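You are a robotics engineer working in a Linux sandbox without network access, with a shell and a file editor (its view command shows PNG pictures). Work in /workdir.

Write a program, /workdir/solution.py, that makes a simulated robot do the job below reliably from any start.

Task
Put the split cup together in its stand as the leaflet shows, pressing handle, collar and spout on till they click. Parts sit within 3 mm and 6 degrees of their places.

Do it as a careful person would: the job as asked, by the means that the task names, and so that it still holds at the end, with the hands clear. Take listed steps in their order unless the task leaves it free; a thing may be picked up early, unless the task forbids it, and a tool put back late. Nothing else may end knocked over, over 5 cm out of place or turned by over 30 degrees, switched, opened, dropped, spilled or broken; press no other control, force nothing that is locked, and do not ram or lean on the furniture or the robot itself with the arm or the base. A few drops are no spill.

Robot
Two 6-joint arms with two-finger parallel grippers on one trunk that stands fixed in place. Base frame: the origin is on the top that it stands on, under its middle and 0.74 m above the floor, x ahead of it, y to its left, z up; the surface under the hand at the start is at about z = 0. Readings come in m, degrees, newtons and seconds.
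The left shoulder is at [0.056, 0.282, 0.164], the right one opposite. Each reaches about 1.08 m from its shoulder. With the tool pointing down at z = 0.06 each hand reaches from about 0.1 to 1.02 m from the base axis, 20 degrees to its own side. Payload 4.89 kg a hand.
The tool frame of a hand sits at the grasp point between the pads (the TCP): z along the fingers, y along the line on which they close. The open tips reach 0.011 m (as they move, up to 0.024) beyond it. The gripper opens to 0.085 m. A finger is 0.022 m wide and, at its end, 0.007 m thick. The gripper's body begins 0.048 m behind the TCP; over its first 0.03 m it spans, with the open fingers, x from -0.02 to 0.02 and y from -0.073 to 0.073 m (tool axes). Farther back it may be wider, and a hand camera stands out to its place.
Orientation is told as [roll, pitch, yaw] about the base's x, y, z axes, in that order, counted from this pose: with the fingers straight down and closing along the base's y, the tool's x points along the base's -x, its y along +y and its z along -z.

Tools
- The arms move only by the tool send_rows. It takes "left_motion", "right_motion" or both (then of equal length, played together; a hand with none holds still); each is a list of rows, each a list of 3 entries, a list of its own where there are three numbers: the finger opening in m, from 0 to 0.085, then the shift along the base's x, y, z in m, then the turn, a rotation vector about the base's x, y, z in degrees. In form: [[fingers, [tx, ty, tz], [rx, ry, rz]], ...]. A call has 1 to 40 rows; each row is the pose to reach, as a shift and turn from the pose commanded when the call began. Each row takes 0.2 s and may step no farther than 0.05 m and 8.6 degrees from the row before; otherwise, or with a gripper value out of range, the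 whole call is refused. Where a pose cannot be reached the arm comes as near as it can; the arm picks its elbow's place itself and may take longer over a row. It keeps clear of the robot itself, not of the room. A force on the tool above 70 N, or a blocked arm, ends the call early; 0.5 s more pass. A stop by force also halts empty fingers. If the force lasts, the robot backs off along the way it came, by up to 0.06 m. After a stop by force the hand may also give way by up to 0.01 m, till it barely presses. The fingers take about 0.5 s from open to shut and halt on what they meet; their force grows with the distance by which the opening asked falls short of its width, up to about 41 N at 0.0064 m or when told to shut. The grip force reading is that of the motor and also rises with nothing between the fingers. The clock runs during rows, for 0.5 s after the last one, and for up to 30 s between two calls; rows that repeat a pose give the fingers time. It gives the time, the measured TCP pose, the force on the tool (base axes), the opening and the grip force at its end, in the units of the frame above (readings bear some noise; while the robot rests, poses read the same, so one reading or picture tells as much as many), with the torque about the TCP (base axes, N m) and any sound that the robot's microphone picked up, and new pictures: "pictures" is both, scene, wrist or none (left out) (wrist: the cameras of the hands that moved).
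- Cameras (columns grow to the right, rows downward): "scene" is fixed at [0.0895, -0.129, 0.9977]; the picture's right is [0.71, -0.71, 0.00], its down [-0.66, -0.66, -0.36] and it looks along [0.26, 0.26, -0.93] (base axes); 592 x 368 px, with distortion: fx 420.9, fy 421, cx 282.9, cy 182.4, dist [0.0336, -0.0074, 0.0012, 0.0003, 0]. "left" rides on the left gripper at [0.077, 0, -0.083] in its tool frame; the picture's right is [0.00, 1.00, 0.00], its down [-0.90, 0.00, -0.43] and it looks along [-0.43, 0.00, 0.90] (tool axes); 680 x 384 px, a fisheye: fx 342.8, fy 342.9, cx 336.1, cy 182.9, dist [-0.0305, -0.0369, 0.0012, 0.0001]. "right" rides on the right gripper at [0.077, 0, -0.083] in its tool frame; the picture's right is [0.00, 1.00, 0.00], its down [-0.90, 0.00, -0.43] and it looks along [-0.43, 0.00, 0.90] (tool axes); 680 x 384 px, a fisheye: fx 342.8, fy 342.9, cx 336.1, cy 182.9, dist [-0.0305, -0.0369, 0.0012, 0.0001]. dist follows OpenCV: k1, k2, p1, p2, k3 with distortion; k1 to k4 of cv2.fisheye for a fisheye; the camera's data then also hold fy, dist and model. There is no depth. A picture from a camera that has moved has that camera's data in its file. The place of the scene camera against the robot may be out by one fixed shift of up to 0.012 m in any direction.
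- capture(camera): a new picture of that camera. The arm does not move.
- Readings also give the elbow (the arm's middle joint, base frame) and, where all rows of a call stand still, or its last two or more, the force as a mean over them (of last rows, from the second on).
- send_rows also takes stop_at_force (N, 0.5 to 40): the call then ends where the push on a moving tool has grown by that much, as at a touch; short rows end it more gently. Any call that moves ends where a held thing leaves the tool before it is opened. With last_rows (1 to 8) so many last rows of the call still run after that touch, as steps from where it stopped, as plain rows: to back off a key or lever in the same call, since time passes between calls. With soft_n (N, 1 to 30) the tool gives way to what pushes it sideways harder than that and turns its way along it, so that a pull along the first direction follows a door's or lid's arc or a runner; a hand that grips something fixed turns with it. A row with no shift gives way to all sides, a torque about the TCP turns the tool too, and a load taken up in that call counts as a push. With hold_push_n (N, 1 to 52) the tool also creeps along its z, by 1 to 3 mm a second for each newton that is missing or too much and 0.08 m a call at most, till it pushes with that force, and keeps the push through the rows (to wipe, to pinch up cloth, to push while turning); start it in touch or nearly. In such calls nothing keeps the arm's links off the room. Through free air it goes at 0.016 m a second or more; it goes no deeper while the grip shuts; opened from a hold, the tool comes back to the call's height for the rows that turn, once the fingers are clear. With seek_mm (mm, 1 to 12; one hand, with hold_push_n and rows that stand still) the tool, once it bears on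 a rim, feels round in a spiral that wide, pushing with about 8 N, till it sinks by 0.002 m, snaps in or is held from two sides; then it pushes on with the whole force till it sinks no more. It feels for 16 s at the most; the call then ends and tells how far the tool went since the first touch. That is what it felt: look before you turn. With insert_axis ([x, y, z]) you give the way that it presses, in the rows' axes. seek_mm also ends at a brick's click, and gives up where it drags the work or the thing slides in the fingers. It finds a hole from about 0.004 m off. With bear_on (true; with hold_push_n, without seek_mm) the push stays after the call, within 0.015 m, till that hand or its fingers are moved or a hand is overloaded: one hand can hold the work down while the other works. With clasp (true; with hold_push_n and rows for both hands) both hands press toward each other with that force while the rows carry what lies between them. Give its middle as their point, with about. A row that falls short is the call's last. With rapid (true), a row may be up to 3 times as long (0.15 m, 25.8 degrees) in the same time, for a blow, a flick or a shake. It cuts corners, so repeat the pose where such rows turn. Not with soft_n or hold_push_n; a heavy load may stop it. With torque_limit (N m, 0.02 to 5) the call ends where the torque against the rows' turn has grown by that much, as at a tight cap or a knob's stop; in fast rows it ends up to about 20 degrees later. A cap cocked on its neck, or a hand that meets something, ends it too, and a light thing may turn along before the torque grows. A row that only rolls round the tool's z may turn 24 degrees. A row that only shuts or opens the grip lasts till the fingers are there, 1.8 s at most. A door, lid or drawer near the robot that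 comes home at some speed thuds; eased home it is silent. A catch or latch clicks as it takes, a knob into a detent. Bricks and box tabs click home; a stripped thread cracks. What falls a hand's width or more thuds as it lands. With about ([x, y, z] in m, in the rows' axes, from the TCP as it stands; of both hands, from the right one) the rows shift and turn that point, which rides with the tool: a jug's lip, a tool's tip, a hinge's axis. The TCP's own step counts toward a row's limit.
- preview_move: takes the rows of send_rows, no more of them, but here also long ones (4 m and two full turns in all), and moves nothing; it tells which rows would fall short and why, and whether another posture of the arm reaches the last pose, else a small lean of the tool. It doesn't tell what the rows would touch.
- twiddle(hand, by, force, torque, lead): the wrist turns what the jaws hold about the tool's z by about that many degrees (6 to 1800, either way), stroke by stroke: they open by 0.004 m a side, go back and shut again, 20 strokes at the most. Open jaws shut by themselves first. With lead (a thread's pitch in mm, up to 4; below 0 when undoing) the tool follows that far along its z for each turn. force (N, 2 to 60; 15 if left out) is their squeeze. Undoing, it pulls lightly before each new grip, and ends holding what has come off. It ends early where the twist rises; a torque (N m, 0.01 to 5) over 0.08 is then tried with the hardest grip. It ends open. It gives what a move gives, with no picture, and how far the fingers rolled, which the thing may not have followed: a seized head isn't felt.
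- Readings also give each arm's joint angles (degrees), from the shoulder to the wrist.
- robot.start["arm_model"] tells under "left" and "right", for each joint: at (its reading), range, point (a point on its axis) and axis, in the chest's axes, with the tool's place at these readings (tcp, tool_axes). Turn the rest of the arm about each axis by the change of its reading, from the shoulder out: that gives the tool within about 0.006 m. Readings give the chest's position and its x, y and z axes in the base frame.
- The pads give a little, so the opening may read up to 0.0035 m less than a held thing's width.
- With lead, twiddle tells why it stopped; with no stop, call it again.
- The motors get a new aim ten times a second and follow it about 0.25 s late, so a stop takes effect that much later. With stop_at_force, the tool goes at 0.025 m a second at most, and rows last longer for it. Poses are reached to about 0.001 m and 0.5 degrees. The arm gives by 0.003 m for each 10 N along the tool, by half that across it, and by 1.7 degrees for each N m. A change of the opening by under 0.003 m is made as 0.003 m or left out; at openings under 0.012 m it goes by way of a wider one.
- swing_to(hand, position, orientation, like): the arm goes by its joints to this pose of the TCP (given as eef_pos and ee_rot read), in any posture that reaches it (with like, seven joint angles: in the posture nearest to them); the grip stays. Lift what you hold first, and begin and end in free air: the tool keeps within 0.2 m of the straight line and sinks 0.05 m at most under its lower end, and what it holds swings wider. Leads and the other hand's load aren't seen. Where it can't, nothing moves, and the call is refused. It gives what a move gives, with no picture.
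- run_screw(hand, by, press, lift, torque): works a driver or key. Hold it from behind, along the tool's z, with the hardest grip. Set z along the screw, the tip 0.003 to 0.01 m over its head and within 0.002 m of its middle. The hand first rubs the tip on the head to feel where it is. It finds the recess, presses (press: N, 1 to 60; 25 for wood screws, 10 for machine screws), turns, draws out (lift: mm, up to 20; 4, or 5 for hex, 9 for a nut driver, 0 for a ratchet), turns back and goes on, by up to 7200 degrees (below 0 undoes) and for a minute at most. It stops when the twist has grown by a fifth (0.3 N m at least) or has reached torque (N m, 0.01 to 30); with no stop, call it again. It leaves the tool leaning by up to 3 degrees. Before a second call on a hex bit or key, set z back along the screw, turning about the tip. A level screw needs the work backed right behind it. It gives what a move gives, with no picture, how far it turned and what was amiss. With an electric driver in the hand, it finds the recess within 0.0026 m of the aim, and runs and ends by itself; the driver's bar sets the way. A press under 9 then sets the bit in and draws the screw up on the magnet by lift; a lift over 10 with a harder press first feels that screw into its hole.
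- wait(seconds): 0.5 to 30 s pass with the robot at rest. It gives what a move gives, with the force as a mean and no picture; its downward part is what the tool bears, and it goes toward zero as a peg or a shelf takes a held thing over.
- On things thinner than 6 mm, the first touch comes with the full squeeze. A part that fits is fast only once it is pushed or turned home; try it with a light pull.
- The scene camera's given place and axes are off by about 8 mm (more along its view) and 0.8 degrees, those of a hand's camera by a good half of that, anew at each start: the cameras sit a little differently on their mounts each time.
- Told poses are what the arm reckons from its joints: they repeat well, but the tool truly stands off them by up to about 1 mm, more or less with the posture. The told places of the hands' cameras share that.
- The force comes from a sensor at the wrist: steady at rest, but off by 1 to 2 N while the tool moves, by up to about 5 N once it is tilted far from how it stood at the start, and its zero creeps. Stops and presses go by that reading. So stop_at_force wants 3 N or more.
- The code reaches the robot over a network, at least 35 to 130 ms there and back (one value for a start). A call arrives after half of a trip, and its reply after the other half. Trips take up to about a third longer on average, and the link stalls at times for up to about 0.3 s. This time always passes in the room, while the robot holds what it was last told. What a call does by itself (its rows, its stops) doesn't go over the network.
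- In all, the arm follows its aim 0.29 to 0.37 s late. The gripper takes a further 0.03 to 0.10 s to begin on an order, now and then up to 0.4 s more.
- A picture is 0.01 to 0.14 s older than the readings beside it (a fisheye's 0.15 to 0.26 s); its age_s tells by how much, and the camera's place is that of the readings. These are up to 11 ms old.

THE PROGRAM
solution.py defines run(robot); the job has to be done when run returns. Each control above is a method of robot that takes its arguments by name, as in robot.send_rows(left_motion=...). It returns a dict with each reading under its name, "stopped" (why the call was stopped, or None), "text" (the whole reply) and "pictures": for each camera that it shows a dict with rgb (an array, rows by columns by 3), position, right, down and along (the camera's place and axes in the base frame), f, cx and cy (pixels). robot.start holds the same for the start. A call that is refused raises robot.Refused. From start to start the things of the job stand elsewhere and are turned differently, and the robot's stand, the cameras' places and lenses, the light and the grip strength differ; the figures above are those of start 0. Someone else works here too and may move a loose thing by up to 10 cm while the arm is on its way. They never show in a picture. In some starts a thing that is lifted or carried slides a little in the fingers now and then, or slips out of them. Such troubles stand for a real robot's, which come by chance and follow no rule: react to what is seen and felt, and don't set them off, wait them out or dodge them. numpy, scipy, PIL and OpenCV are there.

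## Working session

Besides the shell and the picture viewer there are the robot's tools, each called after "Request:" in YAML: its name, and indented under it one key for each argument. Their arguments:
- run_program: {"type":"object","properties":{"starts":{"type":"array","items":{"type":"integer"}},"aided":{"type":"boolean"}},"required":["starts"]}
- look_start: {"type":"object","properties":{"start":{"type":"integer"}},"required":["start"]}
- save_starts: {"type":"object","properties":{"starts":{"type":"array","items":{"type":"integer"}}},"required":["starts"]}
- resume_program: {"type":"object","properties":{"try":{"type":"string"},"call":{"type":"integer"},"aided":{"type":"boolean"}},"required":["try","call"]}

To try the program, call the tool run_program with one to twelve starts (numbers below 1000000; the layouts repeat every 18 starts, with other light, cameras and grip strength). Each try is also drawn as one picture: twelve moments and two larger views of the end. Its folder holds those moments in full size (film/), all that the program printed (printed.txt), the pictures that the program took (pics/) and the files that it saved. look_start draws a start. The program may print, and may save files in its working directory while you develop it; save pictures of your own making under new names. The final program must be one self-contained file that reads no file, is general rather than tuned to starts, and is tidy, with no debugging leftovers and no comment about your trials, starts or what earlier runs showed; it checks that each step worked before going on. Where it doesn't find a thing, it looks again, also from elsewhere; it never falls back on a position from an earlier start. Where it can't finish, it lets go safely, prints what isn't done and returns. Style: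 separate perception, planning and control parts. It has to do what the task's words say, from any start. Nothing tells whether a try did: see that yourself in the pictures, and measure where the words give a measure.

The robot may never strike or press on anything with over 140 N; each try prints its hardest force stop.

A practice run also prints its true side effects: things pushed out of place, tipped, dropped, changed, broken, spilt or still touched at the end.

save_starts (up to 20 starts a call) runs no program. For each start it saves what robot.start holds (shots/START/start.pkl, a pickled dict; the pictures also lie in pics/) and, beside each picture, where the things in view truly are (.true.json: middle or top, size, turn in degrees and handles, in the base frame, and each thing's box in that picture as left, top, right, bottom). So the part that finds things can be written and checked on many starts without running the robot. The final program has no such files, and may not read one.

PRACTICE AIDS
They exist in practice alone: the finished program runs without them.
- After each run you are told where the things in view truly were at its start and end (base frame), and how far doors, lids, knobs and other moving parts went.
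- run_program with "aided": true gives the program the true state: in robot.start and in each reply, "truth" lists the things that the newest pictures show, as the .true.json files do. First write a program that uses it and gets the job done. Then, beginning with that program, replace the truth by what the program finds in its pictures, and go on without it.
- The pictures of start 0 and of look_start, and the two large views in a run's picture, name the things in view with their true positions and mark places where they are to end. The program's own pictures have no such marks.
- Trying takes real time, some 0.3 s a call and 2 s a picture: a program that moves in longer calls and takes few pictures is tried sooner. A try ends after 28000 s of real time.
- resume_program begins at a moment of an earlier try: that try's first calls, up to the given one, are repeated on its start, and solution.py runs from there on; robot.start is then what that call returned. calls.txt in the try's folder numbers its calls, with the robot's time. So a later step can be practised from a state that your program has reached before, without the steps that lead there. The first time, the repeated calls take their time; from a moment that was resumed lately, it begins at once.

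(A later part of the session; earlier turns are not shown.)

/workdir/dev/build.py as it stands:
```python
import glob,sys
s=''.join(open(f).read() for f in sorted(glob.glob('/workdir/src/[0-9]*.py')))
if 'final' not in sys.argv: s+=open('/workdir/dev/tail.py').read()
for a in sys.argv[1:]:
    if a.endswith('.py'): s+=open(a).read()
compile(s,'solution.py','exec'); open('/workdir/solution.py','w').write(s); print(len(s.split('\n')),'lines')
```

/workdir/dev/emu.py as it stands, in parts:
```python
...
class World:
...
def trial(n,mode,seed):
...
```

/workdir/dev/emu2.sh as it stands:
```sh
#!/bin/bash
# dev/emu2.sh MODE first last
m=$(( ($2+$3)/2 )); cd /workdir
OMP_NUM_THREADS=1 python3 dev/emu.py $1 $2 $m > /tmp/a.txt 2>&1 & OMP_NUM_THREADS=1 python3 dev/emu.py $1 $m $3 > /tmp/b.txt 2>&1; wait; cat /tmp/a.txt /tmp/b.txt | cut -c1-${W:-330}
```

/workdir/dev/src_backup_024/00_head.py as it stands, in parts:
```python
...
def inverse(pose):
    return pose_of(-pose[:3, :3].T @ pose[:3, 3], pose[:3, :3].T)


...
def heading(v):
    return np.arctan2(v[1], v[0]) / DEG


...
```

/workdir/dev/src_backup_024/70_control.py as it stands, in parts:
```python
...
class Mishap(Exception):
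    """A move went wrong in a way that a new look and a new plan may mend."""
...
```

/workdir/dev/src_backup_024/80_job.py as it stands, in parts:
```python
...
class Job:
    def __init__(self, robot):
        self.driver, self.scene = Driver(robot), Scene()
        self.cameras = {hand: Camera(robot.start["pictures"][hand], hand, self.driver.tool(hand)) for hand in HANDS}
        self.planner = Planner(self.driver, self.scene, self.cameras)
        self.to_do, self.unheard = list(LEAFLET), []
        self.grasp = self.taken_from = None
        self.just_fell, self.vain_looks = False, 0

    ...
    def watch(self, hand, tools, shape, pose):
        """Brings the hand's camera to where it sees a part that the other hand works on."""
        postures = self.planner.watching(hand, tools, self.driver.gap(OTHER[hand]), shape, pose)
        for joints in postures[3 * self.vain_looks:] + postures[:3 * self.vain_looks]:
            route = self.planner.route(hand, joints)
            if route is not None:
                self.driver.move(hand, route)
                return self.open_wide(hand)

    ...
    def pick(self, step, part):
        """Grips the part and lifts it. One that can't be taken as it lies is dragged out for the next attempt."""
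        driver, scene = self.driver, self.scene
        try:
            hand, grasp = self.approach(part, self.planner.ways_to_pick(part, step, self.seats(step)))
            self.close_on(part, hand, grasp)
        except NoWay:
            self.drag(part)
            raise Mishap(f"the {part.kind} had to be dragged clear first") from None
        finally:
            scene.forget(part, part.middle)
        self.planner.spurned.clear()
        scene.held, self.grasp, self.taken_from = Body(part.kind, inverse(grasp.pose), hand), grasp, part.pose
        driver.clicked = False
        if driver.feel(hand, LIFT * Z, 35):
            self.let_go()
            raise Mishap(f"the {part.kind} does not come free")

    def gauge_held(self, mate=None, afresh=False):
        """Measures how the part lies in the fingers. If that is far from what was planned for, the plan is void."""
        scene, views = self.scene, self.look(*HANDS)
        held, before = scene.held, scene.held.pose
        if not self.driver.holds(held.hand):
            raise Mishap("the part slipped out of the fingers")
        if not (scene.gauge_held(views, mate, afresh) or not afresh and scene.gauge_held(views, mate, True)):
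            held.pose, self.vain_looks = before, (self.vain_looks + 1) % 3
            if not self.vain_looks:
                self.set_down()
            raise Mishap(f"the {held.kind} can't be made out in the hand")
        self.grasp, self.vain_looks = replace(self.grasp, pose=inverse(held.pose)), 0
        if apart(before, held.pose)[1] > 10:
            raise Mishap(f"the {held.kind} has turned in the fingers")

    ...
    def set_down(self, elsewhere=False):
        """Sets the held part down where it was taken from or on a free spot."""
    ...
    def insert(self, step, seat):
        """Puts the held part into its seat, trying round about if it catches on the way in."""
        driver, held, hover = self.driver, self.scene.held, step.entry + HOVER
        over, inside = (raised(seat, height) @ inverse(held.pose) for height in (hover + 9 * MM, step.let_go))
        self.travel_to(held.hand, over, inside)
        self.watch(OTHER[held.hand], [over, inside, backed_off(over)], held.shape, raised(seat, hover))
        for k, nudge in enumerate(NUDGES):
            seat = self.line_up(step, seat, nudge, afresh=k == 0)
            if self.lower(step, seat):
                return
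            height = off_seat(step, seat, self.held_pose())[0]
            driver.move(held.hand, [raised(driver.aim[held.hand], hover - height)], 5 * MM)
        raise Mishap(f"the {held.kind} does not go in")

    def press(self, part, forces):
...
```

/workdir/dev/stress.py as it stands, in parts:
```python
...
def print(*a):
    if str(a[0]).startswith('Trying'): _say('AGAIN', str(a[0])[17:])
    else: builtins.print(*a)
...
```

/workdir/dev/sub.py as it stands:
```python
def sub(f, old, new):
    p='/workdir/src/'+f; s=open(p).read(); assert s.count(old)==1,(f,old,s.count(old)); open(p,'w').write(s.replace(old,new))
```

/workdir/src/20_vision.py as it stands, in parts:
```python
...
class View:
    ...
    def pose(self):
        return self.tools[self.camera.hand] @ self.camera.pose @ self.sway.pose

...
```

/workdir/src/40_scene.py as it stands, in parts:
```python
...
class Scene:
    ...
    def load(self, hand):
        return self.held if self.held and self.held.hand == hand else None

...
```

```bash
cd /workdir && cat > /tmp/e4.py <<'EOF'
exec(open('/workdir/dev/sub.py').read())
sub('80_job.py','''self.just_fell, self.vain_looks = False, 0''','''self.just_fell, self.setbacks = False, 0''')
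sub('80_job.py','''postures[3 * self.vain_looks:] + postures[:3 * self.vain_looks]''','''postures[3 * self.setbacks:] + postures[:3 * self.setbacks]''')
sub('80_job.py','''        driver.clicked = False
''','''        driver.clicked, self.setbacks = False, 0
''')
sub('80_job.py','''    def gauge_held(self, mate=None, afresh=False):
''','''    def setback(self, trouble):
        """Ends this attempt. The next is watched from elsewhere; after three, the part is set down to be taken anew."""
        self.setbacks += 1
        if self.setbacks == 3:
            self.set_down()
        raise Mishap(trouble)

    def gauge_held(self, mate=None, afresh=False):
''')
sub('80_job.py','''            held.pose, self.vain_looks = before, (self.vain_looks + 1) % 3
            if not self.vain_looks:
                self.set_down()
            raise Mishap(f"the {held.kind} can't be made out in the hand")
        self.grasp, self.vain_looks = replace(self.grasp, pose=inverse(held.pose)), 0
''','''            held.pose = before
            self.setback(f"the {held.kind} can't be made out in the hand")
        self.grasp = replace(self.grasp, pose=inverse(held.pose))
''')
sub('80_job.py','''        raise Mishap(f"the {held.kind} does not go in")
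''','''        self.setback(f"the {held.kind} does not go in")
''')
EOF
python3 /tmp/e4.py; grep -n vain_looks src/*.py dev/*.py | head; awk 'length>120 {print FILENAME": "FNR}' src/*.py; sleep 200; cut -c1-220 /tmp/reg_after.txt
```

```text
dev/solution_022.py:1722:        self.just_fell, self.vain_looks = False, 0
dev/solution_022.py:1781:        for joints in postures[3 * self.vain_looks:] + postures[:3 * self.vain_looks]:
dev/solution_022.py:1879:            held.pose, self.vain_looks = before, (self.vain_looks + 1) % 3
dev/solution_022.py:1880:            if not self.vain_looks:
dev/solution_022.py:1883:        self.grasp, self.vain_looks = replace(self.grasp, pose=inverse(held.pose)), 0
```

```bash
cd /workdir && sed -i 's/if self.setbacks == 3:/if self.setbacks >= 3:/' src/80_job.py && while pgrep -f dev/reg.py >/dev/null; do sleep 10; done; cut -c1-220 /tmp/reg_after.txt
```

```text
gauge_held    collar          n= 20 ok= 20 home= 20 sup min 0.58 med 0.70 ev min 268 agree min 1.00 bias [ 0.1  0.5 -0.1] sd [0.4 0.4 0.4] max [0.7 1.6 0.9] []
gauge_held    cup             n= 24 ok= 24 home= 24 sup min 0.60 med 0.71 ev min 362 agree min 1.00 bias [0.5 0.1 0.4] sd [0.4 0.4 0.3] max [1.2 1.  1. ] []
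gauge_held    handle          n= 28 ok= 28 home= 28 sup min 0.62 med 0.77 ev min  78 agree min 1.00 bias [ 0.1 -0.3  0.4] sd [0.7 0.6 0.5] max [1.5 1.4 1.4] []
gauge_held    lid             n= 20 ok= 20 home= 20 sup min 0.61 med 0.69 ev min 152 agree min 1.00 bias [ 0.1  0.7 -0.5] sd [0.4 0.4 0.4] max [0.9 1.6 1.2] []
gauge_held    long divider    n= 24 ok= 24 home= 24 sup min 0.70 med 0.79 ev min 124 agree min 1.00 bias [-0.1 -0.1  0.5] sd [0.4 0.5 0.3] max [1.4 1.2 1.5] []
gauge_held    medium divider  n= 49 ok= 49 home= 49 sup min 0.64 med 0.80 ev min 141 agree min 1.00 bias [ 0.1 -0.1  0.6] sd [0.4 0.4 0.4] max [0.9 1.1 1.4] []
gauge_held    short divider   n=236 ok=236 home=236 sup min 0.48 med 0.70 ev min  92 agree min 1.00 bias [ 0.3 -0.4  0.2] sd [0.4 0.4 1. ] max [1.1 2.  4. ] []
gauge_held    spout           n= 20 ok= 20 home= 20 sup min 0.68 med 0.76 ev min 193 agree min 1.00 bias [ 0.7  0.6 -0.2] sd [0.3 0.4 0.4] max [1.3 1.3 1.1] []
gauge_placed  collar          n= 10 ok= 10 home= 10 sup min 0.64 med 0.74 ev min 378 agree min 0.90 bias [ 0.1  0.5 -0.3] sd [0.3 0.5 0.2] max [0.6 1.3 0.7] []
gauge_placed  cup             n= 12 ok= 12 home= 12 sup min 0.62 med 0.69 ev min 419 agree min 0.59 bias [0.4 0.1 0.3] sd [0.4 0.4 0.2] max [1.1 1.  0.6] []
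gauge_placed  handle          n= 10 ok= 10 home= 10 sup min 0.83 med 0.86 ev min  74 agree min 0.95 bias [ 0.5 -0.3  0.1] sd [0.5 0.4 0.4] max [1.4 0.7 1. ] []
gauge_placed  lid             n= 10 ok= 10 home= 10 sup min 0.71 med 0.76 ev min 253 agree min 0.98 bias [ 0.3  0.4 -0.2] sd [0.5 0.4 0.4] max [1.2 1.1 0.7] []
gauge_placed  long divider    n= 12 ok= 12 home= 12 sup min 0.62 med 0.83 ev min  81 agree min 0.92 bias [ 0.7 -0.1 -0.9] sd [0.5 0.9 0.4] max [1.2 1.9 1.7] []
gauge_placed  medium divider  n= 24 ok= 24 home= 24 sup min 0.57 med 0.75 ev min  73 agree min 0.78 bias [ 0.6 -0.1 -0.9] sd [0.5 0.8 0.5] max [1.5 1.9 2.5] []
gauge_placed  short divider   n= 24 ok= 24 home= 24 sup min 0.51 med 0.68 ev min  52 agree min 0.75 bias [ 0.5 -0.3 -0.9] sd [0.5 0.8 0.4] max [1.4 1.8 1.8] []
gauge_placed  spout           n= 10 ok= 10 home= 10 sup min 0.81 med 0.83 ev min 238 agree min 0.97 bias [ 0.3  0.8 -1. ] sd [0.3 0.5 0.2] max [0.7 1.4 1.3] []
track         collar          n= 11 ok= 11 home= 11 sup min 0.81 med 0.85 ev min 695 agree min 0.95 bias [-0.   1.  -0.5] sd [0.4 0.4 0.3] max [0.7 1.5 1. ] []
track         cup             n= 12 ok= 12 home= 12 sup min 0.54 med 0.70 ev min 476 agree min 0.50 bias [0.1 0.6 0.3] sd [0.7 0.6 0.4] max [1.1 1.4 1. ] []
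track         handle          n= 13 ok= 12 home= 13 sup min 0.00 med 0.87 ev min   0 agree min 0.00 bias [0.  0.2 0.1] sd [0.6 0.7 0.4] max [1.1 1.3 0.6] [('019_start51', 59)]
track         lid             n= 10 ok= 10 home= 10 sup min 0.78 med 0.82 ev min 454 agree min 0.97 bias [ 0.4  0.8 -0.3] sd [0.3 0.3 0.3] max [1.2 1.3 1.2] []
track         long divider    n= 12 ok= 12 home= 12 sup min 0.77 med 0.82 ev min 317 agree min 0.99 bias [ 0.6 -0.7 -0.8] sd [0.5 0.5 0.7] max [1.2 1.5 2.2] []
track         medium divider  n= 24 ok= 24 home= 24 sup min 0.82 med 0.90 ev min 276 agree min 0.98 bias [ 0.7 -0.6 -0.3] sd [0.5 0.4 0.4] max [1.6 1.5 1.4] []
track         short divider   n= 25 ok= 25 home= 25 sup min 0.69 med 0.85 ev min 289 agree min 0.93 bias [ 0.4 -0.9 -0.1] sd [0.6 0.8 0.8] max [1.5 3.1 2.1] []
track         spout           n= 10 ok= 10 home= 10 sup min 0.65 med 0.73 ev min 332 agree min 1.00 bias [0.3 1.  0.1] sd [0.3 0.3 0.4] max [1.  1.7 0.8] []
```

```bash
cd /workdir && python3 dev/build.py final && time W=170 dev/emu2.sh plain 0 18
```

```text
2185 lines
0 L0 ok 13s   {'HO-han': 1}
1 L1 ok 10s   {'HO-han': 1}
2 L2 ok 14s   {'HO-han': 1}
3 L3 ok 11s   
4 L4 ok 14s   {'HO-han': 1}
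5 L5 ok 13s   
6 L6 ok 11s   
7 L7 ok 14s   
8 L8 ok 14s   
9 L9 ok 14s   {'HO-han': 1}
10 L10 ok 10s   
11 L11 ok 13s   
12 L12 ok 12s   
13 L13 ok 12s   {'HO-han': 1}
14 L14 ok 11s   {'HO-han': 1}
15 L15 ok 18s  {'the handle had to be dragged clear first.': 1} {'DRAG': 1}
16 L16 ok 14s   {'HO-han': 1}
17 L17 ok 15s   
real	2m1.460s
user	3m54.022s
sys	0m0.909s
```

```bash
cd /workdir && cat dev/emu.py | cut -c1-260; (W=170 dev/emu2.sh move 18 36)
```

```text
# kinematic emulator: python3 dev/emu.py MODE first last   (MODE: plain | move | drop[:kind])
exec(open('/workdir/dev/lib.py').read())
import time,sys,io,traceback
from scipy.spatial import Delaunay
def layout(n):
    st=pickle.load(open(f'shots/{n}/start.pkl','rb')); T={}
    for f in glob.glob(f'shots/{n}/**/*.true.json',recursive=True):
        j=json.load(open(f)); j=j if isinstance(j,list) else j.get('things',j)
        for t in j: T[t['name']+(str(t['centre']) if 'divider' in t['name'] else '')]=t
    for d in (f'runs/014_start{n+36}',f'runs/019_start{n+36}' if n>12 else 'x'):
        if os.path.exists(d):
            T={}; rec=pickle.load(open(d+'/rec.pkl','rb'))
            for k,r in rec[:9]:
                for t in r.get('truth',[]): T[t['name']]=t
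    if 'cup stand' not in T and 'split cup board' in T: T['cup stand']={'name':'cup stand','centre':np.array(T['split cup board']['centre'])-[.03,0,0]}
    return st,T
@functools.lru_cache(None)
def stable(kind):
    sh=SHAPES[kind]; com=sh.flesh.mean(0) if kind!='cup' else np.array([2e-3,0,.036]); H=ConvexHull(sh.corners); eq=np.round(H.equations,5); out=[]
    for e in np.unique(eq,axis=0):
        pts=sh.corners[np.abs(sh.corners@e[:3]+e[3])<2e-5]; R=Rotation.align_vectors([-Z],[unit(e[:3])])[0].as_matrix()
        try:
            if Delaunay((pts@R.T)[:,:2]).find_simplex((R@com)[:2])>=0:
                h=-(com@e[:3]+e[3]); 
                if 'divider' in kind and h>.01: continue
                out.append((pose_of(axes=R),ConvexHull((pts@R.T)[:,:2]).volume**.5/h))
        except Exception: pass
    return out
class Refused(Exception): pass
class Fake:
    Refused=Refused
    def __init__(s,st):
        s.start=st; s.r={k:v for k,v in st.items() if k!='pictures'}; s.r['text']=''; s.r['stopped']=None; s.J=None; s.calls=0; s.notes=[]
    def bind(s,J):
        s.J=J; s.q={h:J.driver.joints(h) for h in HANDS}; s.cmd={h:J.driver.tool(h) for h in HANDS}
    def wait(s,**k): s.r=dict(s.r,text='',stopped=None); return s.r
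    def send_rows(s,**k):
        h='left' if 'left_motion' in k else 'right'; rows=k[h+'_motion']; arm=s.J.driver.arms[h]; r=dict(s.r,text='',stopped=None); s.calls+=1
        if not 1<=len(rows)<=40: raise Refused('count')
        base=prev=s.cmd[h]
        for g,t,w in rows:
            p=pose_of(base[:3,3]+t,Rotation.from_rotvec(w,degrees=True).as_matrix()@base[:3,:3]); d,a=apart(prev,p); prev=p
            if d>.05 or a>8.6: s.notes.append('REFUSED'); raise Refused('step')
        for g,t,w in rows:
            p=pose_of(base[:3,3]+t,Rotation.from_rotvec(w,degrees=True).as_matrix()@base[:3,:3]); q=arm.solve(p,s.q[h])
            if q is None: s.notes.append('short:'+sys._getframe(3).f_code.co_name); break
            if 'stop_at_force' in k and t[2]<-.05 and k['stop_at_force']==4 and carry(p@s.J.scene.held.pose,s.J.scene.held.shape.corners)[:,2].min()<.009: r['stopped']='force'; break
            s.q[h]=q; s.cmd[h]=p; s.check(h,q,p,g)
        if 'hold_push_n' in k and 'insert_axis' not in k: r['text']='heard: snap'
        if k.get('stop_at_force')==5 or sys._getframe(4).f_code.co_name=='drag' and 'stop_at_force' in k: r['stopped']='force'
        g=rows[-1][0]; p=s.cmd[h]
        if g==0:
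            f=sys._getframe(3)
            if f.f_code.co_name=='grip': W.width[h]=f.f_back.f_locals['grasp'].width
            g=W.width.get(h,0)
        else: W.width.pop(h,None)
        if W.drop and s.J.scene.held and s.J.scene.held.kind==W.drop and s.J.scene.held.hand==h and W.rng.random()<.6 and len(rows)>3: W.fall(s.J,h,p); g=0; r['stopped']='the held thing left the tool'
        full=list(r[h+'_joint angles'])
        for i,v in zip(arm.real,s.q[h]): full[i]=v
        r.update({h+'_finger_gap':g,h+'_eef_pos':p[:3,3],h+'_ee_rot':Rotation.from_matrix(p[:3,:3]*[-1,1,-1]).as_euler('xyz',degrees=True),h+'_joint angles':full}); s.r=r; return r
    def check(s,h,q,p,g):
        J=s.J; sc=J.scene; fixed=[b for b in sc.fixtures]; who=[f.name for f in traceback.extract_stack()[-8:-2]]
        if J.planner.link_gaps(h,q,fixed+sc.fitted+W.true).min()<-2*MM: s.notes.append('link:'+'>'.join(w for w in who if w not in('send','follow','move'))[-30:])
        if J.planner.arms_gap(h,q,s.q[OTHER[h]],True)<0:
            a,b=J.driver.arms[h],J.driver.arms[OTHER[h]]; gaps=cdist(a.balls(q),b.balls(s.q[OTHER[h]]))-a.radii[:,None]-b.radii
            if gaps[~((a.link==6)[:,None]&(b.link==6))].min()<0: s.notes.append('arms:'+'>'.join(w for w in who if w not in('send','follow','move'))[-30:])
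        if 'press' not in who and 'let_go' not in who and 'close_on' not in who and g>0:
            c=clearances(hand_bodies(p,g),fixed+sc.fitted+W.true)
            if c.min()<0: s.notes.append('hand:'+(fixed+sc.fitted+W.true)[c.argmin()].kind+':'+'>'.join(w for w in who if w not in('send','follow','move'))[-30:])
class World:
    def __init__(s,n,mode,seed):
        s.rng=np.random.default_rng(seed); s.st,T=layout(n); s.width={}; s.what=''
        s.S=pose_of([*T['cup stand']['centre'][:2],0.023])@turn(Z,-90); s.true=[]; s.fix=[Body(k,s.S) for k in('stand','board','room')]+[Body('mast',np.eye(4))]
        def place(kind,t,rest):
            p=turn(Z,t['yaw'])@rest; p=moved(p,t['centre']-carry(p,SHAPES[kind].middle)); return Body(kind,p)
        for t in T.values():
            kind={v:k for k,v in TRUE.items()}.get(t['name'],t['name'])
            if kind in KIT and 'divider' not in kind: s.true.append(place(kind,t,RESTS[kind][seed%2 if kind=='handle' else 0][0]))
        for kind,(x,y) in zip(KIT[5:],RACKS): s.true.append(Body(kind,s.S@shift(x*MM,y*MM,-.014)))
        for kind in KIT[:5]:
            if not any(b.kind==kind for b in s.true):
                b=Body(kind,s.S@shift(-.3,.105,.018) if kind=='spout' else s.S@shift(0,.14,-.014)) if kind in('spout','lid') else Body(kind,moved(RESTS[kind][0][0],[.25,.3,0]))
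                if kind not in('spout','lid'): s.scatter(b,b.pose,.08,180)
                s.true.append(b)
        kind=mode.partition(':')[2]; s.move=s.drop=None
        if mode.startswith('move'): s.move=kind or s.rng.choice(['cup','handle','collar','lid'])
        if mode.startswith('drop'): s.drop=kind or s.rng.choice(KIT)
    def scatter(s,b,pose,reach,spin,others=()):
        for k in range(400):
            m=carry(pose,b.shape.middle); r=reach*(1+k/100)*s.rng.random()**.5; p=pose_of(m+r*radial(s.rng.uniform(0,360)))@turn(Z,s.rng.uniform(-spin,spin))@pose_of(-m)@pose
            loc=carry(inverse(s.S),carry(p,b.shape.middle)); level=.009 if abs(loc[0])<.45 and -.15<loc[1]<.21 else 0
            p=raised(p,level-carry(p,b.shape.corners)[:,2].min()); t=Body(b.kind,raised(p,1.2*MM)); O=[o for o in s.fix+s.true+list(others) if o is not b]
            arm=min(np.hypot(*(carry(p,b.shape.corners)[:,:2]-[.06,y]).T).min() for y in(.42,-.42))
            if clearances([t],O).min()>1*MM and min(clearances([o],[t]).min() for o in O if o.kind not in('room','mast'))>1*MM and arm>.085: b.pose=p; return
        raise RuntimeError('no place')
    def fall(s,J,h,p):
        kind=s.drop; s.drop=None; s.width.pop(h,None); rests=stable(kind); w=np.array([r[1] for r in rests]); att=turn(Z,s.rng.uniform(0,360))@rests[s.rng.choice(len(w),p=w**.5/(w**.5).sum())][0]
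        b=Body(kind,np.eye(4)); s.scatter(b,centred(b.shape,att,carry(p@J.scene.held.pose,b.shape.middle)),.06,180,J.scene.fitted); s.true.append(b); s.what=f'{kind} fell at {b.middle.round(3)} up {(b.pose[:3,:3].T@Z).round(2)}'
search=lambda kind,*a,**k: Body('stand',W.S)
calibrate=lambda *a: None
Job.look=lambda s,*h,**k:[None for _ in h]
def _find(s,kind,views,**k):
    if len(views)<3: F.notes.append(f'views{len(views)}')
    b=next((b for b in W.true if b.kind==kind and not any(getattr(l,'real',None) is b for l in s.loose)),None)
    if b: n=Body(kind,b.pose); n.real=b; s.loose.append(n)
Scene.find=_find
def _track(s,part,view):
    if part.kind==W.move and hasattr(part,'real'):
        W.move=None; W.scatter(part.real,part.real.pose,.1,45,s.fitted); W.what=f'{part.kind} moved to {part.real.middle.round(3)}'; return False
    return True
Scene.track=_track
Scene.gauge_held=lambda *a:True
def _gp(s,part,*a): return Body(part.kind,part.seat)
Scene.gauge_placed=_gp
_co=Job.close_on
def close_on(s,part,hand,grasp):
    _co(s,part,hand,grasp)
    if hasattr(part,'real'): W.true.remove(part.real)
Job.close_on=close_on
_pb=Job.set_down
def pb(s,**kw):
    k=s.scene.held.kind; F.notes.append('PUTBACK'); lg=s.let_go
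    s.let_go=lambda:(W.true.append(Body(k,s.held_pose())),lg()); _pb(s,**kw); del s.let_go
Job.set_down=pb
_dr=Job.drag
def dr(s,part):
    _dr(s,part); F.notes.append('DRAG')
    if hasattr(part,'real'): part.real.pose=part.pose
Job.drag=dr
_ho=Job.hand_over
Job.hand_over=lambda s,st:(F.notes.append('HO-'+st.kind[:3]),_ho(s,st))
def trial(n,mode,seed):
    global W,F,J
    W=World(n,mode,seed); F=Fake(W.st); J=Job(F); F.bind(J); t0=time.time(); buf=io.StringIO(); end='ok'
    with contextlib.redirect_stdout(buf):
        try: J.work()
        except (Mishap,Stuck) as e: end='FAILED '+str(e)
        J.finish()
    tr=Counter(l[17:70] for l in buf.getvalue().splitlines() if 'not seen where' not in l and 'slipped' not in l)
    print(seed,'L%d'%n,end,'%.0fs'%(time.time()-t0),W.what,dict(tr) or '',dict(Counter(F.notes)) or '',flush=True)
if len(sys.argv)>3:
    for seed in range(int(sys.argv[2]),int(sys.argv[3])):
        try: trial(seed%18,sys.argv[1],seed)
        except KeyError as e: print(seed,'skip',e)
18 L0 ok 20s lid moved to [0.467 0.143 0.025]  {'HO-han': 1}
19 L1 ok 13s collar moved to [0.394 0.207 0.017]  {'HO-han': 1}
20 L2 ok 18s lid moved to [ 0.448 -0.085  0.025]  {'HO-han': 1}
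21 L3 ok 13s handle moved to [0.386 0.385 0.018]  {'HO-han': 1}
22 L4 ok 15s lid moved to [ 0.417 -0.042  0.025]  {'HO-han': 1}
23 L5 ok 13s cup moved to [0.276 0.292 0.049]  
24 L6 ok 17s handle moved to [0.138 0.12  0.009]  
25 L7 ok 16s collar moved to [0.41  0.137 0.017]  
26 L8 ok 15s lid moved to [0.489 0.161 0.025]  
27 L9 ok 24s cup moved to [0.205 0.117 0.049]  {'HO-han': 1}
28 L10 ok 12s collar moved to [0.484 0.136 0.017]  
29 L11 ok 13s lid moved to [ 0.416 -0.073  0.025]  
30 L12 ok 13s cup moved to [0.306 0.223 0.049]  
31 L13 ok 19s collar moved to [0.316 0.203 0.017]  {'HO-han': 1}
32 L14 ok 13s lid moved to [ 0.462 -0.089  0.025]  {'HO-han': 1}
33 L15 ok 17s lid moved to [0.403 0.159 0.025] {'the handle had to be dragged clear first.': 1} {'DRAG': 1}
34 L16 ok 15s cup moved to [0.196 0.322 0.049]  {'HO-han': 1}
35 L17 ok 11s cup moved to [0.277 0.154 0.049]  
```

```bash
cd /workdir && export OMP_NUM_THREADS=1; cat > /tmp/l15.py <<'EOF'
import sys; sys.argv=sys.argv[:1]
exec(open('/workdir/dev/emu.py').read())
for seed in (14,15):
    W=World(15,'plain',seed)
    print(seed,[(b.kind,(b.middle*1e3).round(),round(heading(b.pose[:3,0]))) for b in W.true if 'divider' not in b.kind])
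    trial(15,'plain',seed)
EOF
python3 /tmp/l15.py; grep -h "handle" runs/019_start51/log.txt | grep -v '^  #' | cut -c1-200 | head; python3 - <<'EOF'
import json,glob
for f in glob.glob('/workdir/shots/15/**/*.true.json',recursive=True):
    j=json.load(open(f)); j=j if isinstance(j,list) else j.get('things',j)
    print(f,[(t['name'],t['centre'],t['yaw'],t['tilt']) for t in j if 'handle' in t['name'] or t['name']=='split cup'])
EOF
```

```text
14 [('cup', array([208., 261.,  49.]), 10), ('lid', array([433.,  60.,  26.]), -90), ('handle', array([167., 376.,  18.]), -4), ('collar', array([413., 271.,  17.]), -154), ('spout', array([398., 370.,  76.]), -90)]
14 L15 ok 18s   {'HO-han': 1}
15 [('cup', array([208., 261.,  49.]), 10), ('lid', array([433.,  60.,  26.]), -90), ('handle', array([167., 376.,  18.]), -4), ('collar', array([413., 271.,  17.]), -154), ('spout', array([398., 370.,  76.]), -90)]
15 L15 ok 19s  {'the handle had to be dragged clear first.': 1} {'DRAG': 1}
FIND v[0, 1, 2, 3, 4, 5, 6, 7] 3.9s handle ['handle [146.7 383.8 17.2] rpy [89.9 -0.1 -4.2] sup 0.93 ev 237 vs truth [-0.3  0.2 -0.8] tilt 90']
MISHAP there is no way to take the handle
FIND v[50, 51, 52] 3.1s handle ['handle [146.7 382.4 18.4] rpy [89.7  0.4 -3.7] sup 0.88 ev 297 vs truth [-0.2 -1.1  0.3] tilt 90']
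PLAN handle 0.3s ('left', 'grasp', '[44.5 19.1 16.1] rpy [180. -45. -90.]', 'w', 14.5, 'lean 45')
TRACK v53 True handle [146.3 382.6 17.7] rpy [90.   0.3 -3.9] sup 0.93 ev 404 vs truth [-0.6 -0.9 -0.4] tilt 90
HELD v[54, 55] True handle [3.7 44.2 28.4] rpy [-122.3    2.5  -90.7] sup 0.86 ev 155 vs truth [0.3 0.4 0.7] tilt 12 at [289.7 2.7 96.2] rpy [ 12.7  -1.4 -87.2] mate [292.5 60.3 23.0] rpy [  0.1  -0. 
MISHAP the handle has turned in the fingers
MISHAP there is no way to pass the handle to the other hand
FIND v[56, 57, 58] 16.6s handle ['handle [315.1 215.7 17.9] rpy [  89.4    0.2 -144.4] sup 0.96 ev 305 vs truth [-0.2  0.8 -0.1] tilt 90']
PLAN handle 0.4s ('left', 'grasp', '[44.5 18.5 -3.0] rpy [ 90. -90.   0.]', 'w', 14.5, 'lean 1')
/workdir/shots/15/pics/000_scene.true.json [('split cup', [0.208, 0.261, 0.049], 10.0, 0), ('cup handle', [0.167, 0.376, 0.018], -4.0, 90)]
/workdir/shots/15/pics/000_right.true.json [('split cup', [0.208, 0.261, 0.049], 10.0, 0), ('cup handle', [0.167, 0.376, 0.018], -4.0, 90)]
/workdir/shots/15/pics/000_left.true.json [('split cup', [0.208, 0.261, 0.049], 10.0, 0), ('cup handle', [0.167, 0.376, 0.018], -4.0, 90)]
```

```bash
cd /workdir && python3 dev/build.py final && cp solution.py dev/solution_025.py && python3 -m pyflakes solution.py 2>&1 | head; tail -5 solution.py
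```

```text
2185 lines
python3.13: No module named pyflakes
        print(f"Stopped, as a calculation failed: {error!r}.")
    job.finish()
    if job.unheard:
        print("In place, but not heard to click: " + ", ".join(job.unheard))
    print("Not fitted: " + ", ".join(step.kind for step in job.to_do) if job.to_do else "The cup is put together.")
```

Request:
run_program:
  starts: [117,118,119,120,121,122,123,124,125]

```text
start 117: the program ran to its end; ended at 708 s after 333 calls; force stops 0; side effects: none; picture: runs/025_start117/film.png
truly, at the start (base frame, m): split cup middle [0.181, 0.211, 0.046], turned 6.0 degrees; long divider middle [0.285, -0.19, 0.047], turned -90.0 degrees; medium divider middle [0.375, -0.19, 0.047], turned -90.0 degrees; medium divider middle [0.465, -0.19, 0.047], turned -90.0 degrees; short divider middle [0.33, -0.32, 0.047], turned -90.0 degrees; short divider middle [0.42, -0.32, 0.047], turned -90.0 degrees; dust lid middle [0.494, -0.083, 0.025], turned -178.0 degrees; cup handle middle [0.229, 0.304, 0.018], turned -158.0 degrees; cup collar middle [0.448, 0.195, 0.017], turned -90.0 degrees; cup spout middle [0.448, 0.32, 0.076], turned -90.0 degrees; split cup leaflet middle [0.648, 0.01, 0.133], turned -90.0 degrees; split cup board middle [0.373, 0.01, 0.033], turned -90.0 degrees; cup stand middle [0.343, 0.01, 0.026], turned -90.0 degrees
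truly, at the end (base frame, m): split cup middle [0.343, 0.009, 0.063], turned -90.0 degrees; dust lid middle [0.344, 0.009, 0.12], turned -178.0 degrees; cup handle middle [0.343, -0.068, 0.065], turned -88.0 degrees; cup collar middle [0.343, 0.009, 0.103], turned -89.0 degrees; cup spout middle [0.344, 0.075, 0.094], turned -91.0 degrees; cup stand middle [0.343, 0.009, 0.026], turned -90.0 degrees; split cup board middle [0.373, 0.01, 0.033], turned -90.0 degrees; split cup leaflet middle [0.648, 0.01, 0.133], turned -90.0 degrees
The cup is put together.

start 118: the program ran to its end; ended at 694 s after 335 calls; force stops 0; side effects: none; picture: runs/025_start118/film.png
truly, at the start (base frame, m): split cup middle [0.267, 0.305, 0.049], turned 168.0 degrees; long divider middle [0.284, -0.19, 0.047], turned -90.0 degrees; medium divider middle [0.374, -0.19, 0.047], turned -90.0 degrees; medium divider middle [0.464, -0.19, 0.047], turned -90.0 degrees; short divider middle [0.329, -0.32, 0.047], turned -90.0 degrees; short divider middle [0.419, -0.32, 0.047], turned -90.0 degrees; dust lid middle [0.483, 0.01, 0.026], turned -90.0 degrees; cup handle middle [0.18, 0.218, 0.015], turned 168.0 degrees; cup collar middle [0.475, 0.23, 0.017], turned -16.0 degrees; cup spout middle [0.448, 0.32, 0.076], turned -90.0 degrees; split cup leaflet middle [0.648, 0.01, 0.133], turned -90.0 degrees; split cup board middle [0.373, 0.01, 0.033], turned -90.0 degrees; cup stand middle [0.343, 0.01, 0.026], turned -90.0 degrees
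truly, at the end (base frame, m): split cup middle [0.343, 0.009, 0.063], turned -91.0 degrees; dust lid middle [0.344, 0.009, 0.12], turned -88.0 degrees; cup handle middle [0.342, -0.067, 0.065], turned -91.0 degrees; cup collar middle [0.343, 0.009, 0.103], turned -15.0 degrees; cup spout middle [0.344, 0.075, 0.094], turned -90.0 degrees; cup stand middle [0.343, 0.01, 0.026], turned -90.0 degrees; split cup board middle [0.373, 0.01, 0.033], turned -90.0 degrees; split cup leaflet middle [0.648, 0.01, 0.133], turned -90.0 degrees
The cup is put together.

start 119: the program ran to its end; ended at 641 s after 321 calls; force stops 0; side effects: none; picture: runs/025_start119/film.png
truly, at the start (base frame, m): split cup middle [0.281, 0.31, 0.049], turned -93.0 degrees; long divider middle [0.234, -0.14, 0.047], turned -90.0 degrees; medium divider middle [0.324, -0.14, 0.047], turned -90.0 degrees; medium divider middle [0.414, -0.14, 0.047], turned -90.0 degrees; short divider middle [0.279, -0.27, 0.047], turned -90.0 degrees; short divider middle [0.369, -0.27, 0.047], turned -90.0 degrees; dust lid middle [0.441, -0.035, 0.025], turned 179.0 degrees; cup handle middle [0.169, 0.286, 0.018], turned 80.0 degrees; cup collar middle [0.408, 0.266, 0.017], turned 17.0 degrees; cup spout middle [0.398, 0.37, 0.076], turned -90.0 degrees; split cup leaflet middle [0.598, 0.06, 0.133], turned -90.0 degrees; split cup board middle [0.323, 0.06, 0.033], turned -90.0 degrees; cup stand middle [0.293, 0.06, 0.026], turned -90.0 degrees
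truly, at the end (base frame, m): split cup middle [0.293, 0.059, 0.063], turned -90.0 degrees; dust lid middle [0.293, 0.059, 0.12], turned 178.0 degrees; cup handle middle [0.293, -0.017, 0.065], turned -91.0 degrees; cup collar middle [0.293, 0.059, 0.103], turned 17.0 degrees; cup spout middle [0.293, 0.125, 0.094], turned -91.0 degrees; split cup leaflet middle [0.598, 0.06, 0.133], turned -90.0 degrees; cup stand middle [0.293, 0.06, 0.026], turned -90.0 degrees; split cup board middle [0.323, 0.06, 0.033], turned -90.0 degrees
The cup is put together.

start 120: the program ran to its end; ended at 713 s after 349 calls; force stops 0; side effects: none; picture: runs/025_start120/film.png
truly, at the start (base frame, m): split cup middle [0.246, 0.289, 0.049], turned -36.0 degrees; long divider middle [0.284, -0.19, 0.047], turned -90.0 degrees; medium divider middle [0.374, -0.19, 0.047], turned -90.0 degrees; medium divider middle [0.464, -0.19, 0.047], turned -90.0 degrees; short divider middle [0.329, -0.32, 0.047], turned -90.0 degrees; short divider middle [0.419, -0.32, 0.047], turned -90.0 degrees; dust lid middle [0.487, -0.077, 0.025], turned -7.0 degrees; cup handle middle [0.212, 0.117, 0.018], turned -42.0 degrees; cup collar middle [0.425, 0.206, 0.017], turned -163.0 degrees; cup spout middle [0.448, 0.32, 0.076], turned -90.0 degrees; split cup leaflet middle [0.648, 0.01, 0.133], turned -90.0 degrees; split cup board middle [0.373, 0.01, 0.033], turned -90.0 degrees; cup stand middle [0.343, 0.01, 0.026], turned -90.0 degrees
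truly, at the end (base frame, m): split cup middle [0.344, 0.009, 0.063], turned -90.0 degrees; dust lid middle [0.344, 0.009, 0.12], turned -8.0 degrees; cup handle middle [0.344, -0.068, 0.065], turned -90.0 degrees; cup collar middle [0.344, 0.009, 0.103], turned -161.0 degrees; cup spout middle [0.344, 0.075, 0.094], turned -91.0 degrees; cup stand middle [0.343, 0.009, 0.026], turned -90.0 degrees; split cup board middle [0.373, 0.01, 0.033], turned -90.0 degrees; split cup leaflet middle [0.648, 0.01, 0.133], turned -90.0 degrees
Trying again, as the part slipped out of the fingers.
The cup is put together.

start 121: the program ran to its end; ended at 771 s after 366 calls; force stops 0; side effects: none; picture: runs/025_start121/film.png
truly, at the start (base frame, m): split cup middle [0.134, 0.21, 0.046], turned 101.0 degrees; long divider middle [0.234, -0.14, 0.047], turned -90.0 degrees; medium divider middle [0.324, -0.14, 0.047], turned -90.0 degrees; medium divider middle [0.414, -0.14, 0.047], turned -90.0 degrees; short divider middle [0.279, -0.27, 0.047], turned -90.0 degrees; short divider middle [0.369, -0.27, 0.047], turned -90.0 degrees; dust lid middle [0.433, 0.06, 0.026], turned -90.0 degrees; cup handle middle [0.188, 0.429, 0.018], turned -26.0 degrees; cup collar middle [0.328, 0.226, 0.017], turned 132.0 degrees; cup spout middle [0.398, 0.37, 0.076], turned -90.0 degrees; split cup leaflet middle [0.598, 0.06, 0.133], turned -90.0 degrees; split cup board middle [0.323, 0.06, 0.033], turned -90.0 degrees; cup stand middle [0.293, 0.06, 0.026], turned -90.0 degrees
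truly, at the end (base frame, m): split cup middle [0.293, 0.06, 0.063], turned -90.0 degrees; dust lid middle [0.294, 0.059, 0.12], turned -90.0 degrees; cup handle middle [0.294, -0.017, 0.065], turned -90.0 degrees; cup collar middle [0.293, 0.06, 0.103], turned 134.0 degrees; cup spout middle [0.293, 0.126, 0.094], turned -90.0 degrees; split cup leaflet middle [0.598, 0.06, 0.133], turned -90.0 degrees; cup stand middle [0.293, 0.06, 0.026], turned -90.0 degrees; split cup board middle [0.323, 0.06, 0.033], turned -90.0 degrees
Trying again, as the handle can't be made out in the hand.
Trying again, as the handle has turned in the fingers.
Trying again, as the handle has turned in the fingers.
The cup is put together.

start 122: the program ran to its end; ended at 950 s after 448 calls; force stops 0; side effects: none; picture: runs/025_start122/film.png
truly, at the start (base frame, m): split cup middle [0.185, 0.159, 0.047], turned -94.0 degrees; long divider middle [0.284, -0.19, 0.047], turned -90.0 degrees; medium divider middle [0.374, -0.19, 0.047], turned -90.0 degrees; medium divider middle [0.464, -0.19, 0.047], turned -90.0 degrees; short divider middle [0.329, -0.32, 0.047], turned -90.0 degrees; short divider middle [0.419, -0.32, 0.047], turned -90.0 degrees; dust lid middle [0.483, 0.01, 0.026], turned -90.0 degrees; cup handle middle [0.224, 0.395, 0.018], turned 69.0 degrees; cup collar middle [0.468, 0.177, 0.017], turned -95.0 degrees; cup spout middle [0.448, 0.32, 0.076], turned -90.0 degrees; split cup leaflet middle [0.648, 0.01, 0.133], turned -90.0 degrees; split cup board middle [0.373, 0.01, 0.033], turned -90.0 degrees; cup stand middle [0.343, 0.01, 0.026], turned -90.0 degrees
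truly, at the end (base frame, m): split cup middle [0.344, 0.009, 0.063], turned -91.0 degrees; dust lid middle [0.344, 0.009, 0.12], turned -90.0 degrees; cup handle middle [0.343, -0.067, 0.065], turned -91.0 degrees; cup collar middle [0.344, 0.009, 0.103], turned -96.0 degrees; cup spout middle [0.344, 0.075, 0.094], turned -91.0 degrees; cup stand middle [0.343, 0.01, 0.026], turned -90.0 degrees; split cup board middle [0.373, 0.01, 0.033], turned -90.0 degrees; split cup leaflet middle [0.648, 0.01, 0.133], turned -90.0 degrees
Trying again, as the part slipped out of the fingers.
Trying again, as the part slipped out of the fingers.
Trying again, as the part slipped out of the fingers.
Trying again, as the part slipped out of the fingers.
The cup is put together.

start 123: the program ran to its end; ended at 718 s after 352 calls; force stops 0; side effects: none; picture: runs/025_start123/film.png
truly, at the start (base frame, m): split cup middle [0.208, 0.261, 0.049], turned 10.0 degrees; long divider middle [0.234, -0.14, 0.047], turned -90.0 degrees; medium divider middle [0.324, -0.14, 0.047], turned -90.0 degrees; medium divider middle [0.414, -0.14, 0.047], turned -90.0 degrees; short divider middle [0.279, -0.27, 0.047], turned -90.0 degrees; short divider middle [0.369, -0.27, 0.047], turned -90.0 degrees; dust lid middle [0.433, 0.06, 0.026], turned -90.0 degrees; cup handle middle [0.167, 0.376, 0.018], turned -4.0 degrees; cup collar middle [0.413, 0.271, 0.017], turned -154.0 degrees; cup spout middle [0.398, 0.37, 0.076], turned -90.0 degrees; split cup leaflet middle [0.598, 0.06, 0.133], turned -90.0 degrees
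truly, at the end (base frame, m): split cup middle [0.293, 0.059, 0.063], turned -91.0 degrees; dust lid middle [0.294, 0.06, 0.12], turned -89.0 degrees; cup handle middle [0.293, -0.017, 0.065], turned -91.0 degrees; cup collar middle [0.293, 0.059, 0.103], turned -155.0 degrees; cup spout middle [0.294, 0.125, 0.094], turned -91.0 degrees; split cup leaflet middle [0.598, 0.06, 0.133], turned -90.0 degrees; cup stand middle [0.293, 0.06, 0.026], turned -90.0 degrees; split cup board middle [0.323, 0.06, 0.033], turned -90.0 degrees
Trying again, as the handle has turned in the fingers.
The cup is put together.

start 124: the program ran to its end; ended at 2718 s after 1065 calls; force stops 0; side effects: none; picture: runs/025_start124/film.png
truly, at the start (base frame, m): split cup middle [0.192, 0.229, 0.049], turned -51.0 degrees; long divider middle [0.234, -0.14, 0.047], turned -90.0 degrees; medium divider middle [0.324, -0.14, 0.047], turned -90.0 degrees; medium divider middle [0.414, -0.14, 0.047], turned -90.0 degrees; short divider middle [0.279, -0.27, 0.047], turned -90.0 degrees; short divider middle [0.369, -0.27, 0.047], turned -90.0 degrees; dust lid middle [0.433, 0.06, 0.026], turned -90.0 degrees; cup handle middle [0.255, 0.376, 0.018], turned -22.0 degrees; cup collar middle [0.39, 0.236, 0.017], turned -48.0 degrees; cup spout middle [0.398, 0.37, 0.076], turned -90.0 degrees; split cup leaflet middle [0.6, 0.058, 0.133], turned -90.0 degrees; split cup board middle [0.323, 0.06, 0.033], turned -90.0 degrees; cup stand middle [0.293, 0.06, 0.026], turned -90.0 degrees
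truly, at the end (base frame, m): split cup middle [0.155, 0.06, 0.053], turned 166.0 degrees; long divider middle [0.151, 0.046, 0.052], turned -14.0 degrees; medium divider middle [0.142, 0.046, 0.061], turned -14.0 degrees; medium divider middle [0.162, 0.051, 0.043], turned -14.0 degrees; short divider middle [0.132, 0.045, 0.07], turned -14.0 degrees; short divider middle [0.171, 0.051, 0.033], turned -14.0 degrees; dust lid middle [0.433, 0.061, 0.026], turned -90.0 degrees; cup handle middle [0.269, -0.01, 0.033], turned -51.0 degrees; cup collar middle [0.293, 0.069, 0.046], turned -35.0 degrees; cup spout middle [0.398, 0.37, 0.076], turned -90.0 degrees; split cup leaflet middle [0.6, 0.058, 0.133], turned -90.0 degrees; cup stand middle [0.293, 0.061, 0.026], turned -90.0 degrees; split cup board middle [0.323, 0.06, 0.033], turned -90.0 degrees
Trying again, as the handle does not go home.
Trying again, as the part slipped out of the fingers.
Trying again, as the handle does not go home.
Trying again, as the handle does not go home.
Trying again, as the handle does not go home.
Trying again, as the handle does not go home.
Trying again, as the handle does not go home.
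Trying again, as the handle does not go home.
Trying again, as the collar has turned in the fingers.
Trying again, as there is no way to pass the collar to the other hand.
Trying again, as the collar does not go home.
Trying again, as there is no way to take the collar.
Trying again, as there is no way to take the collar.
Trying again, as there is no way to take the collar.
Trying again, as there is no way to take the collar.
Trying again, as there is no way to take the collar.
Trying again, as there is no way to take the collar.
Trying again, as there is no way to take the collar.
Trying again, as there is no way to take the collar.
Trying again, as there is no way to take the collar.
Trying again, as there is no way to take the collar.
Trying again, as there is no way to take the collar.
Trying again, as there is no way to take the collar.
Stopped, as the collar could not be fitted.
In place, but not heard to click: handle
Not fitted: collar, spout, lid

start 125: the program ran to its end; ended at 641 s after 318 calls; force stops 0; side effects: none; picture: runs/025_start125/film.png
truly, at the start (base frame, m): split cup middle [0.215, 0.181, 0.049], turned -141.0 degrees; long divider middle [0.285, -0.19, 0.047], turned -90.0 degrees; medium divider middle [0.375, -0.19, 0.047], turned -90.0 degrees; medium divider middle [0.465, -0.19, 0.047], turned -90.0 degrees; short divider middle [0.33, -0.32, 0.047], turned -90.0 degrees; short divider middle [0.42, -0.32, 0.047], turned -90.0 degrees; dust lid middle [0.483, 0.01, 0.026], turned -90.0 degrees; cup handle middle [0.288, 0.298, 0.018], turned 32.0 degrees; cup collar middle [0.456, 0.217, 0.017], turned 39.0 degrees; cup spout middle [0.448, 0.32, 0.076], turned -90.0 degrees; split cup leaflet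 middle [0.65, -0.054, 0.133], turned -90.0 degrees; split cup board middle [0.373, 0.01, 0.033], turned -90.0 degrees; cup stand middle [0.343, 0.01, 0.026], turned -90.0 degrees
truly, at the end (base frame, m): split cup middle [0.343, 0.009, 0.063], turned -90.0 degrees; dust lid middle [0.343, 0.009, 0.12], turned -90.0 degrees; cup handle middle [0.343, -0.067, 0.065], turned -90.0 degrees; cup collar middle [0.343, 0.009, 0.103], turned 40.0 degrees; cup spout middle [0.343, 0.075, 0.094], turned -90.0 degrees; split cup leaflet middle [0.65, -0.054, 0.133], turned -90.0 degrees; cup stand middle [0.343, 0.01, 0.026], turned -90.0 degrees; split cup board middle [0.373, 0.01, 0.033], turned -90.0 degrees
The cup is put together.
```

```bash
cd /workdir; ls runs/025_start124 runs/025_start124/pics | head -20; wc -l runs/025_start124/calls.txt; head -3 runs/025_start124/calls.txt | cut -c1-400; grep -n "hold_push" runs/025_start124/calls.txt | cut -c1-200 | head -20
```

```text
runs/025_start124:
calls.txt
film
film.png
pics
printed.txt
solution.py

runs/025_start124/pics:
000_left.json
000_left.png
000_right.json
000_right.png
000_scene.json
000_scene.png
003_left.json
003_left.png
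007_right.json
007_right.png
011_left.json
1065 runs/025_start124/calls.txt
1 3.2 s send_rows
2 4.3 s wait
3 4.4 s capture
```

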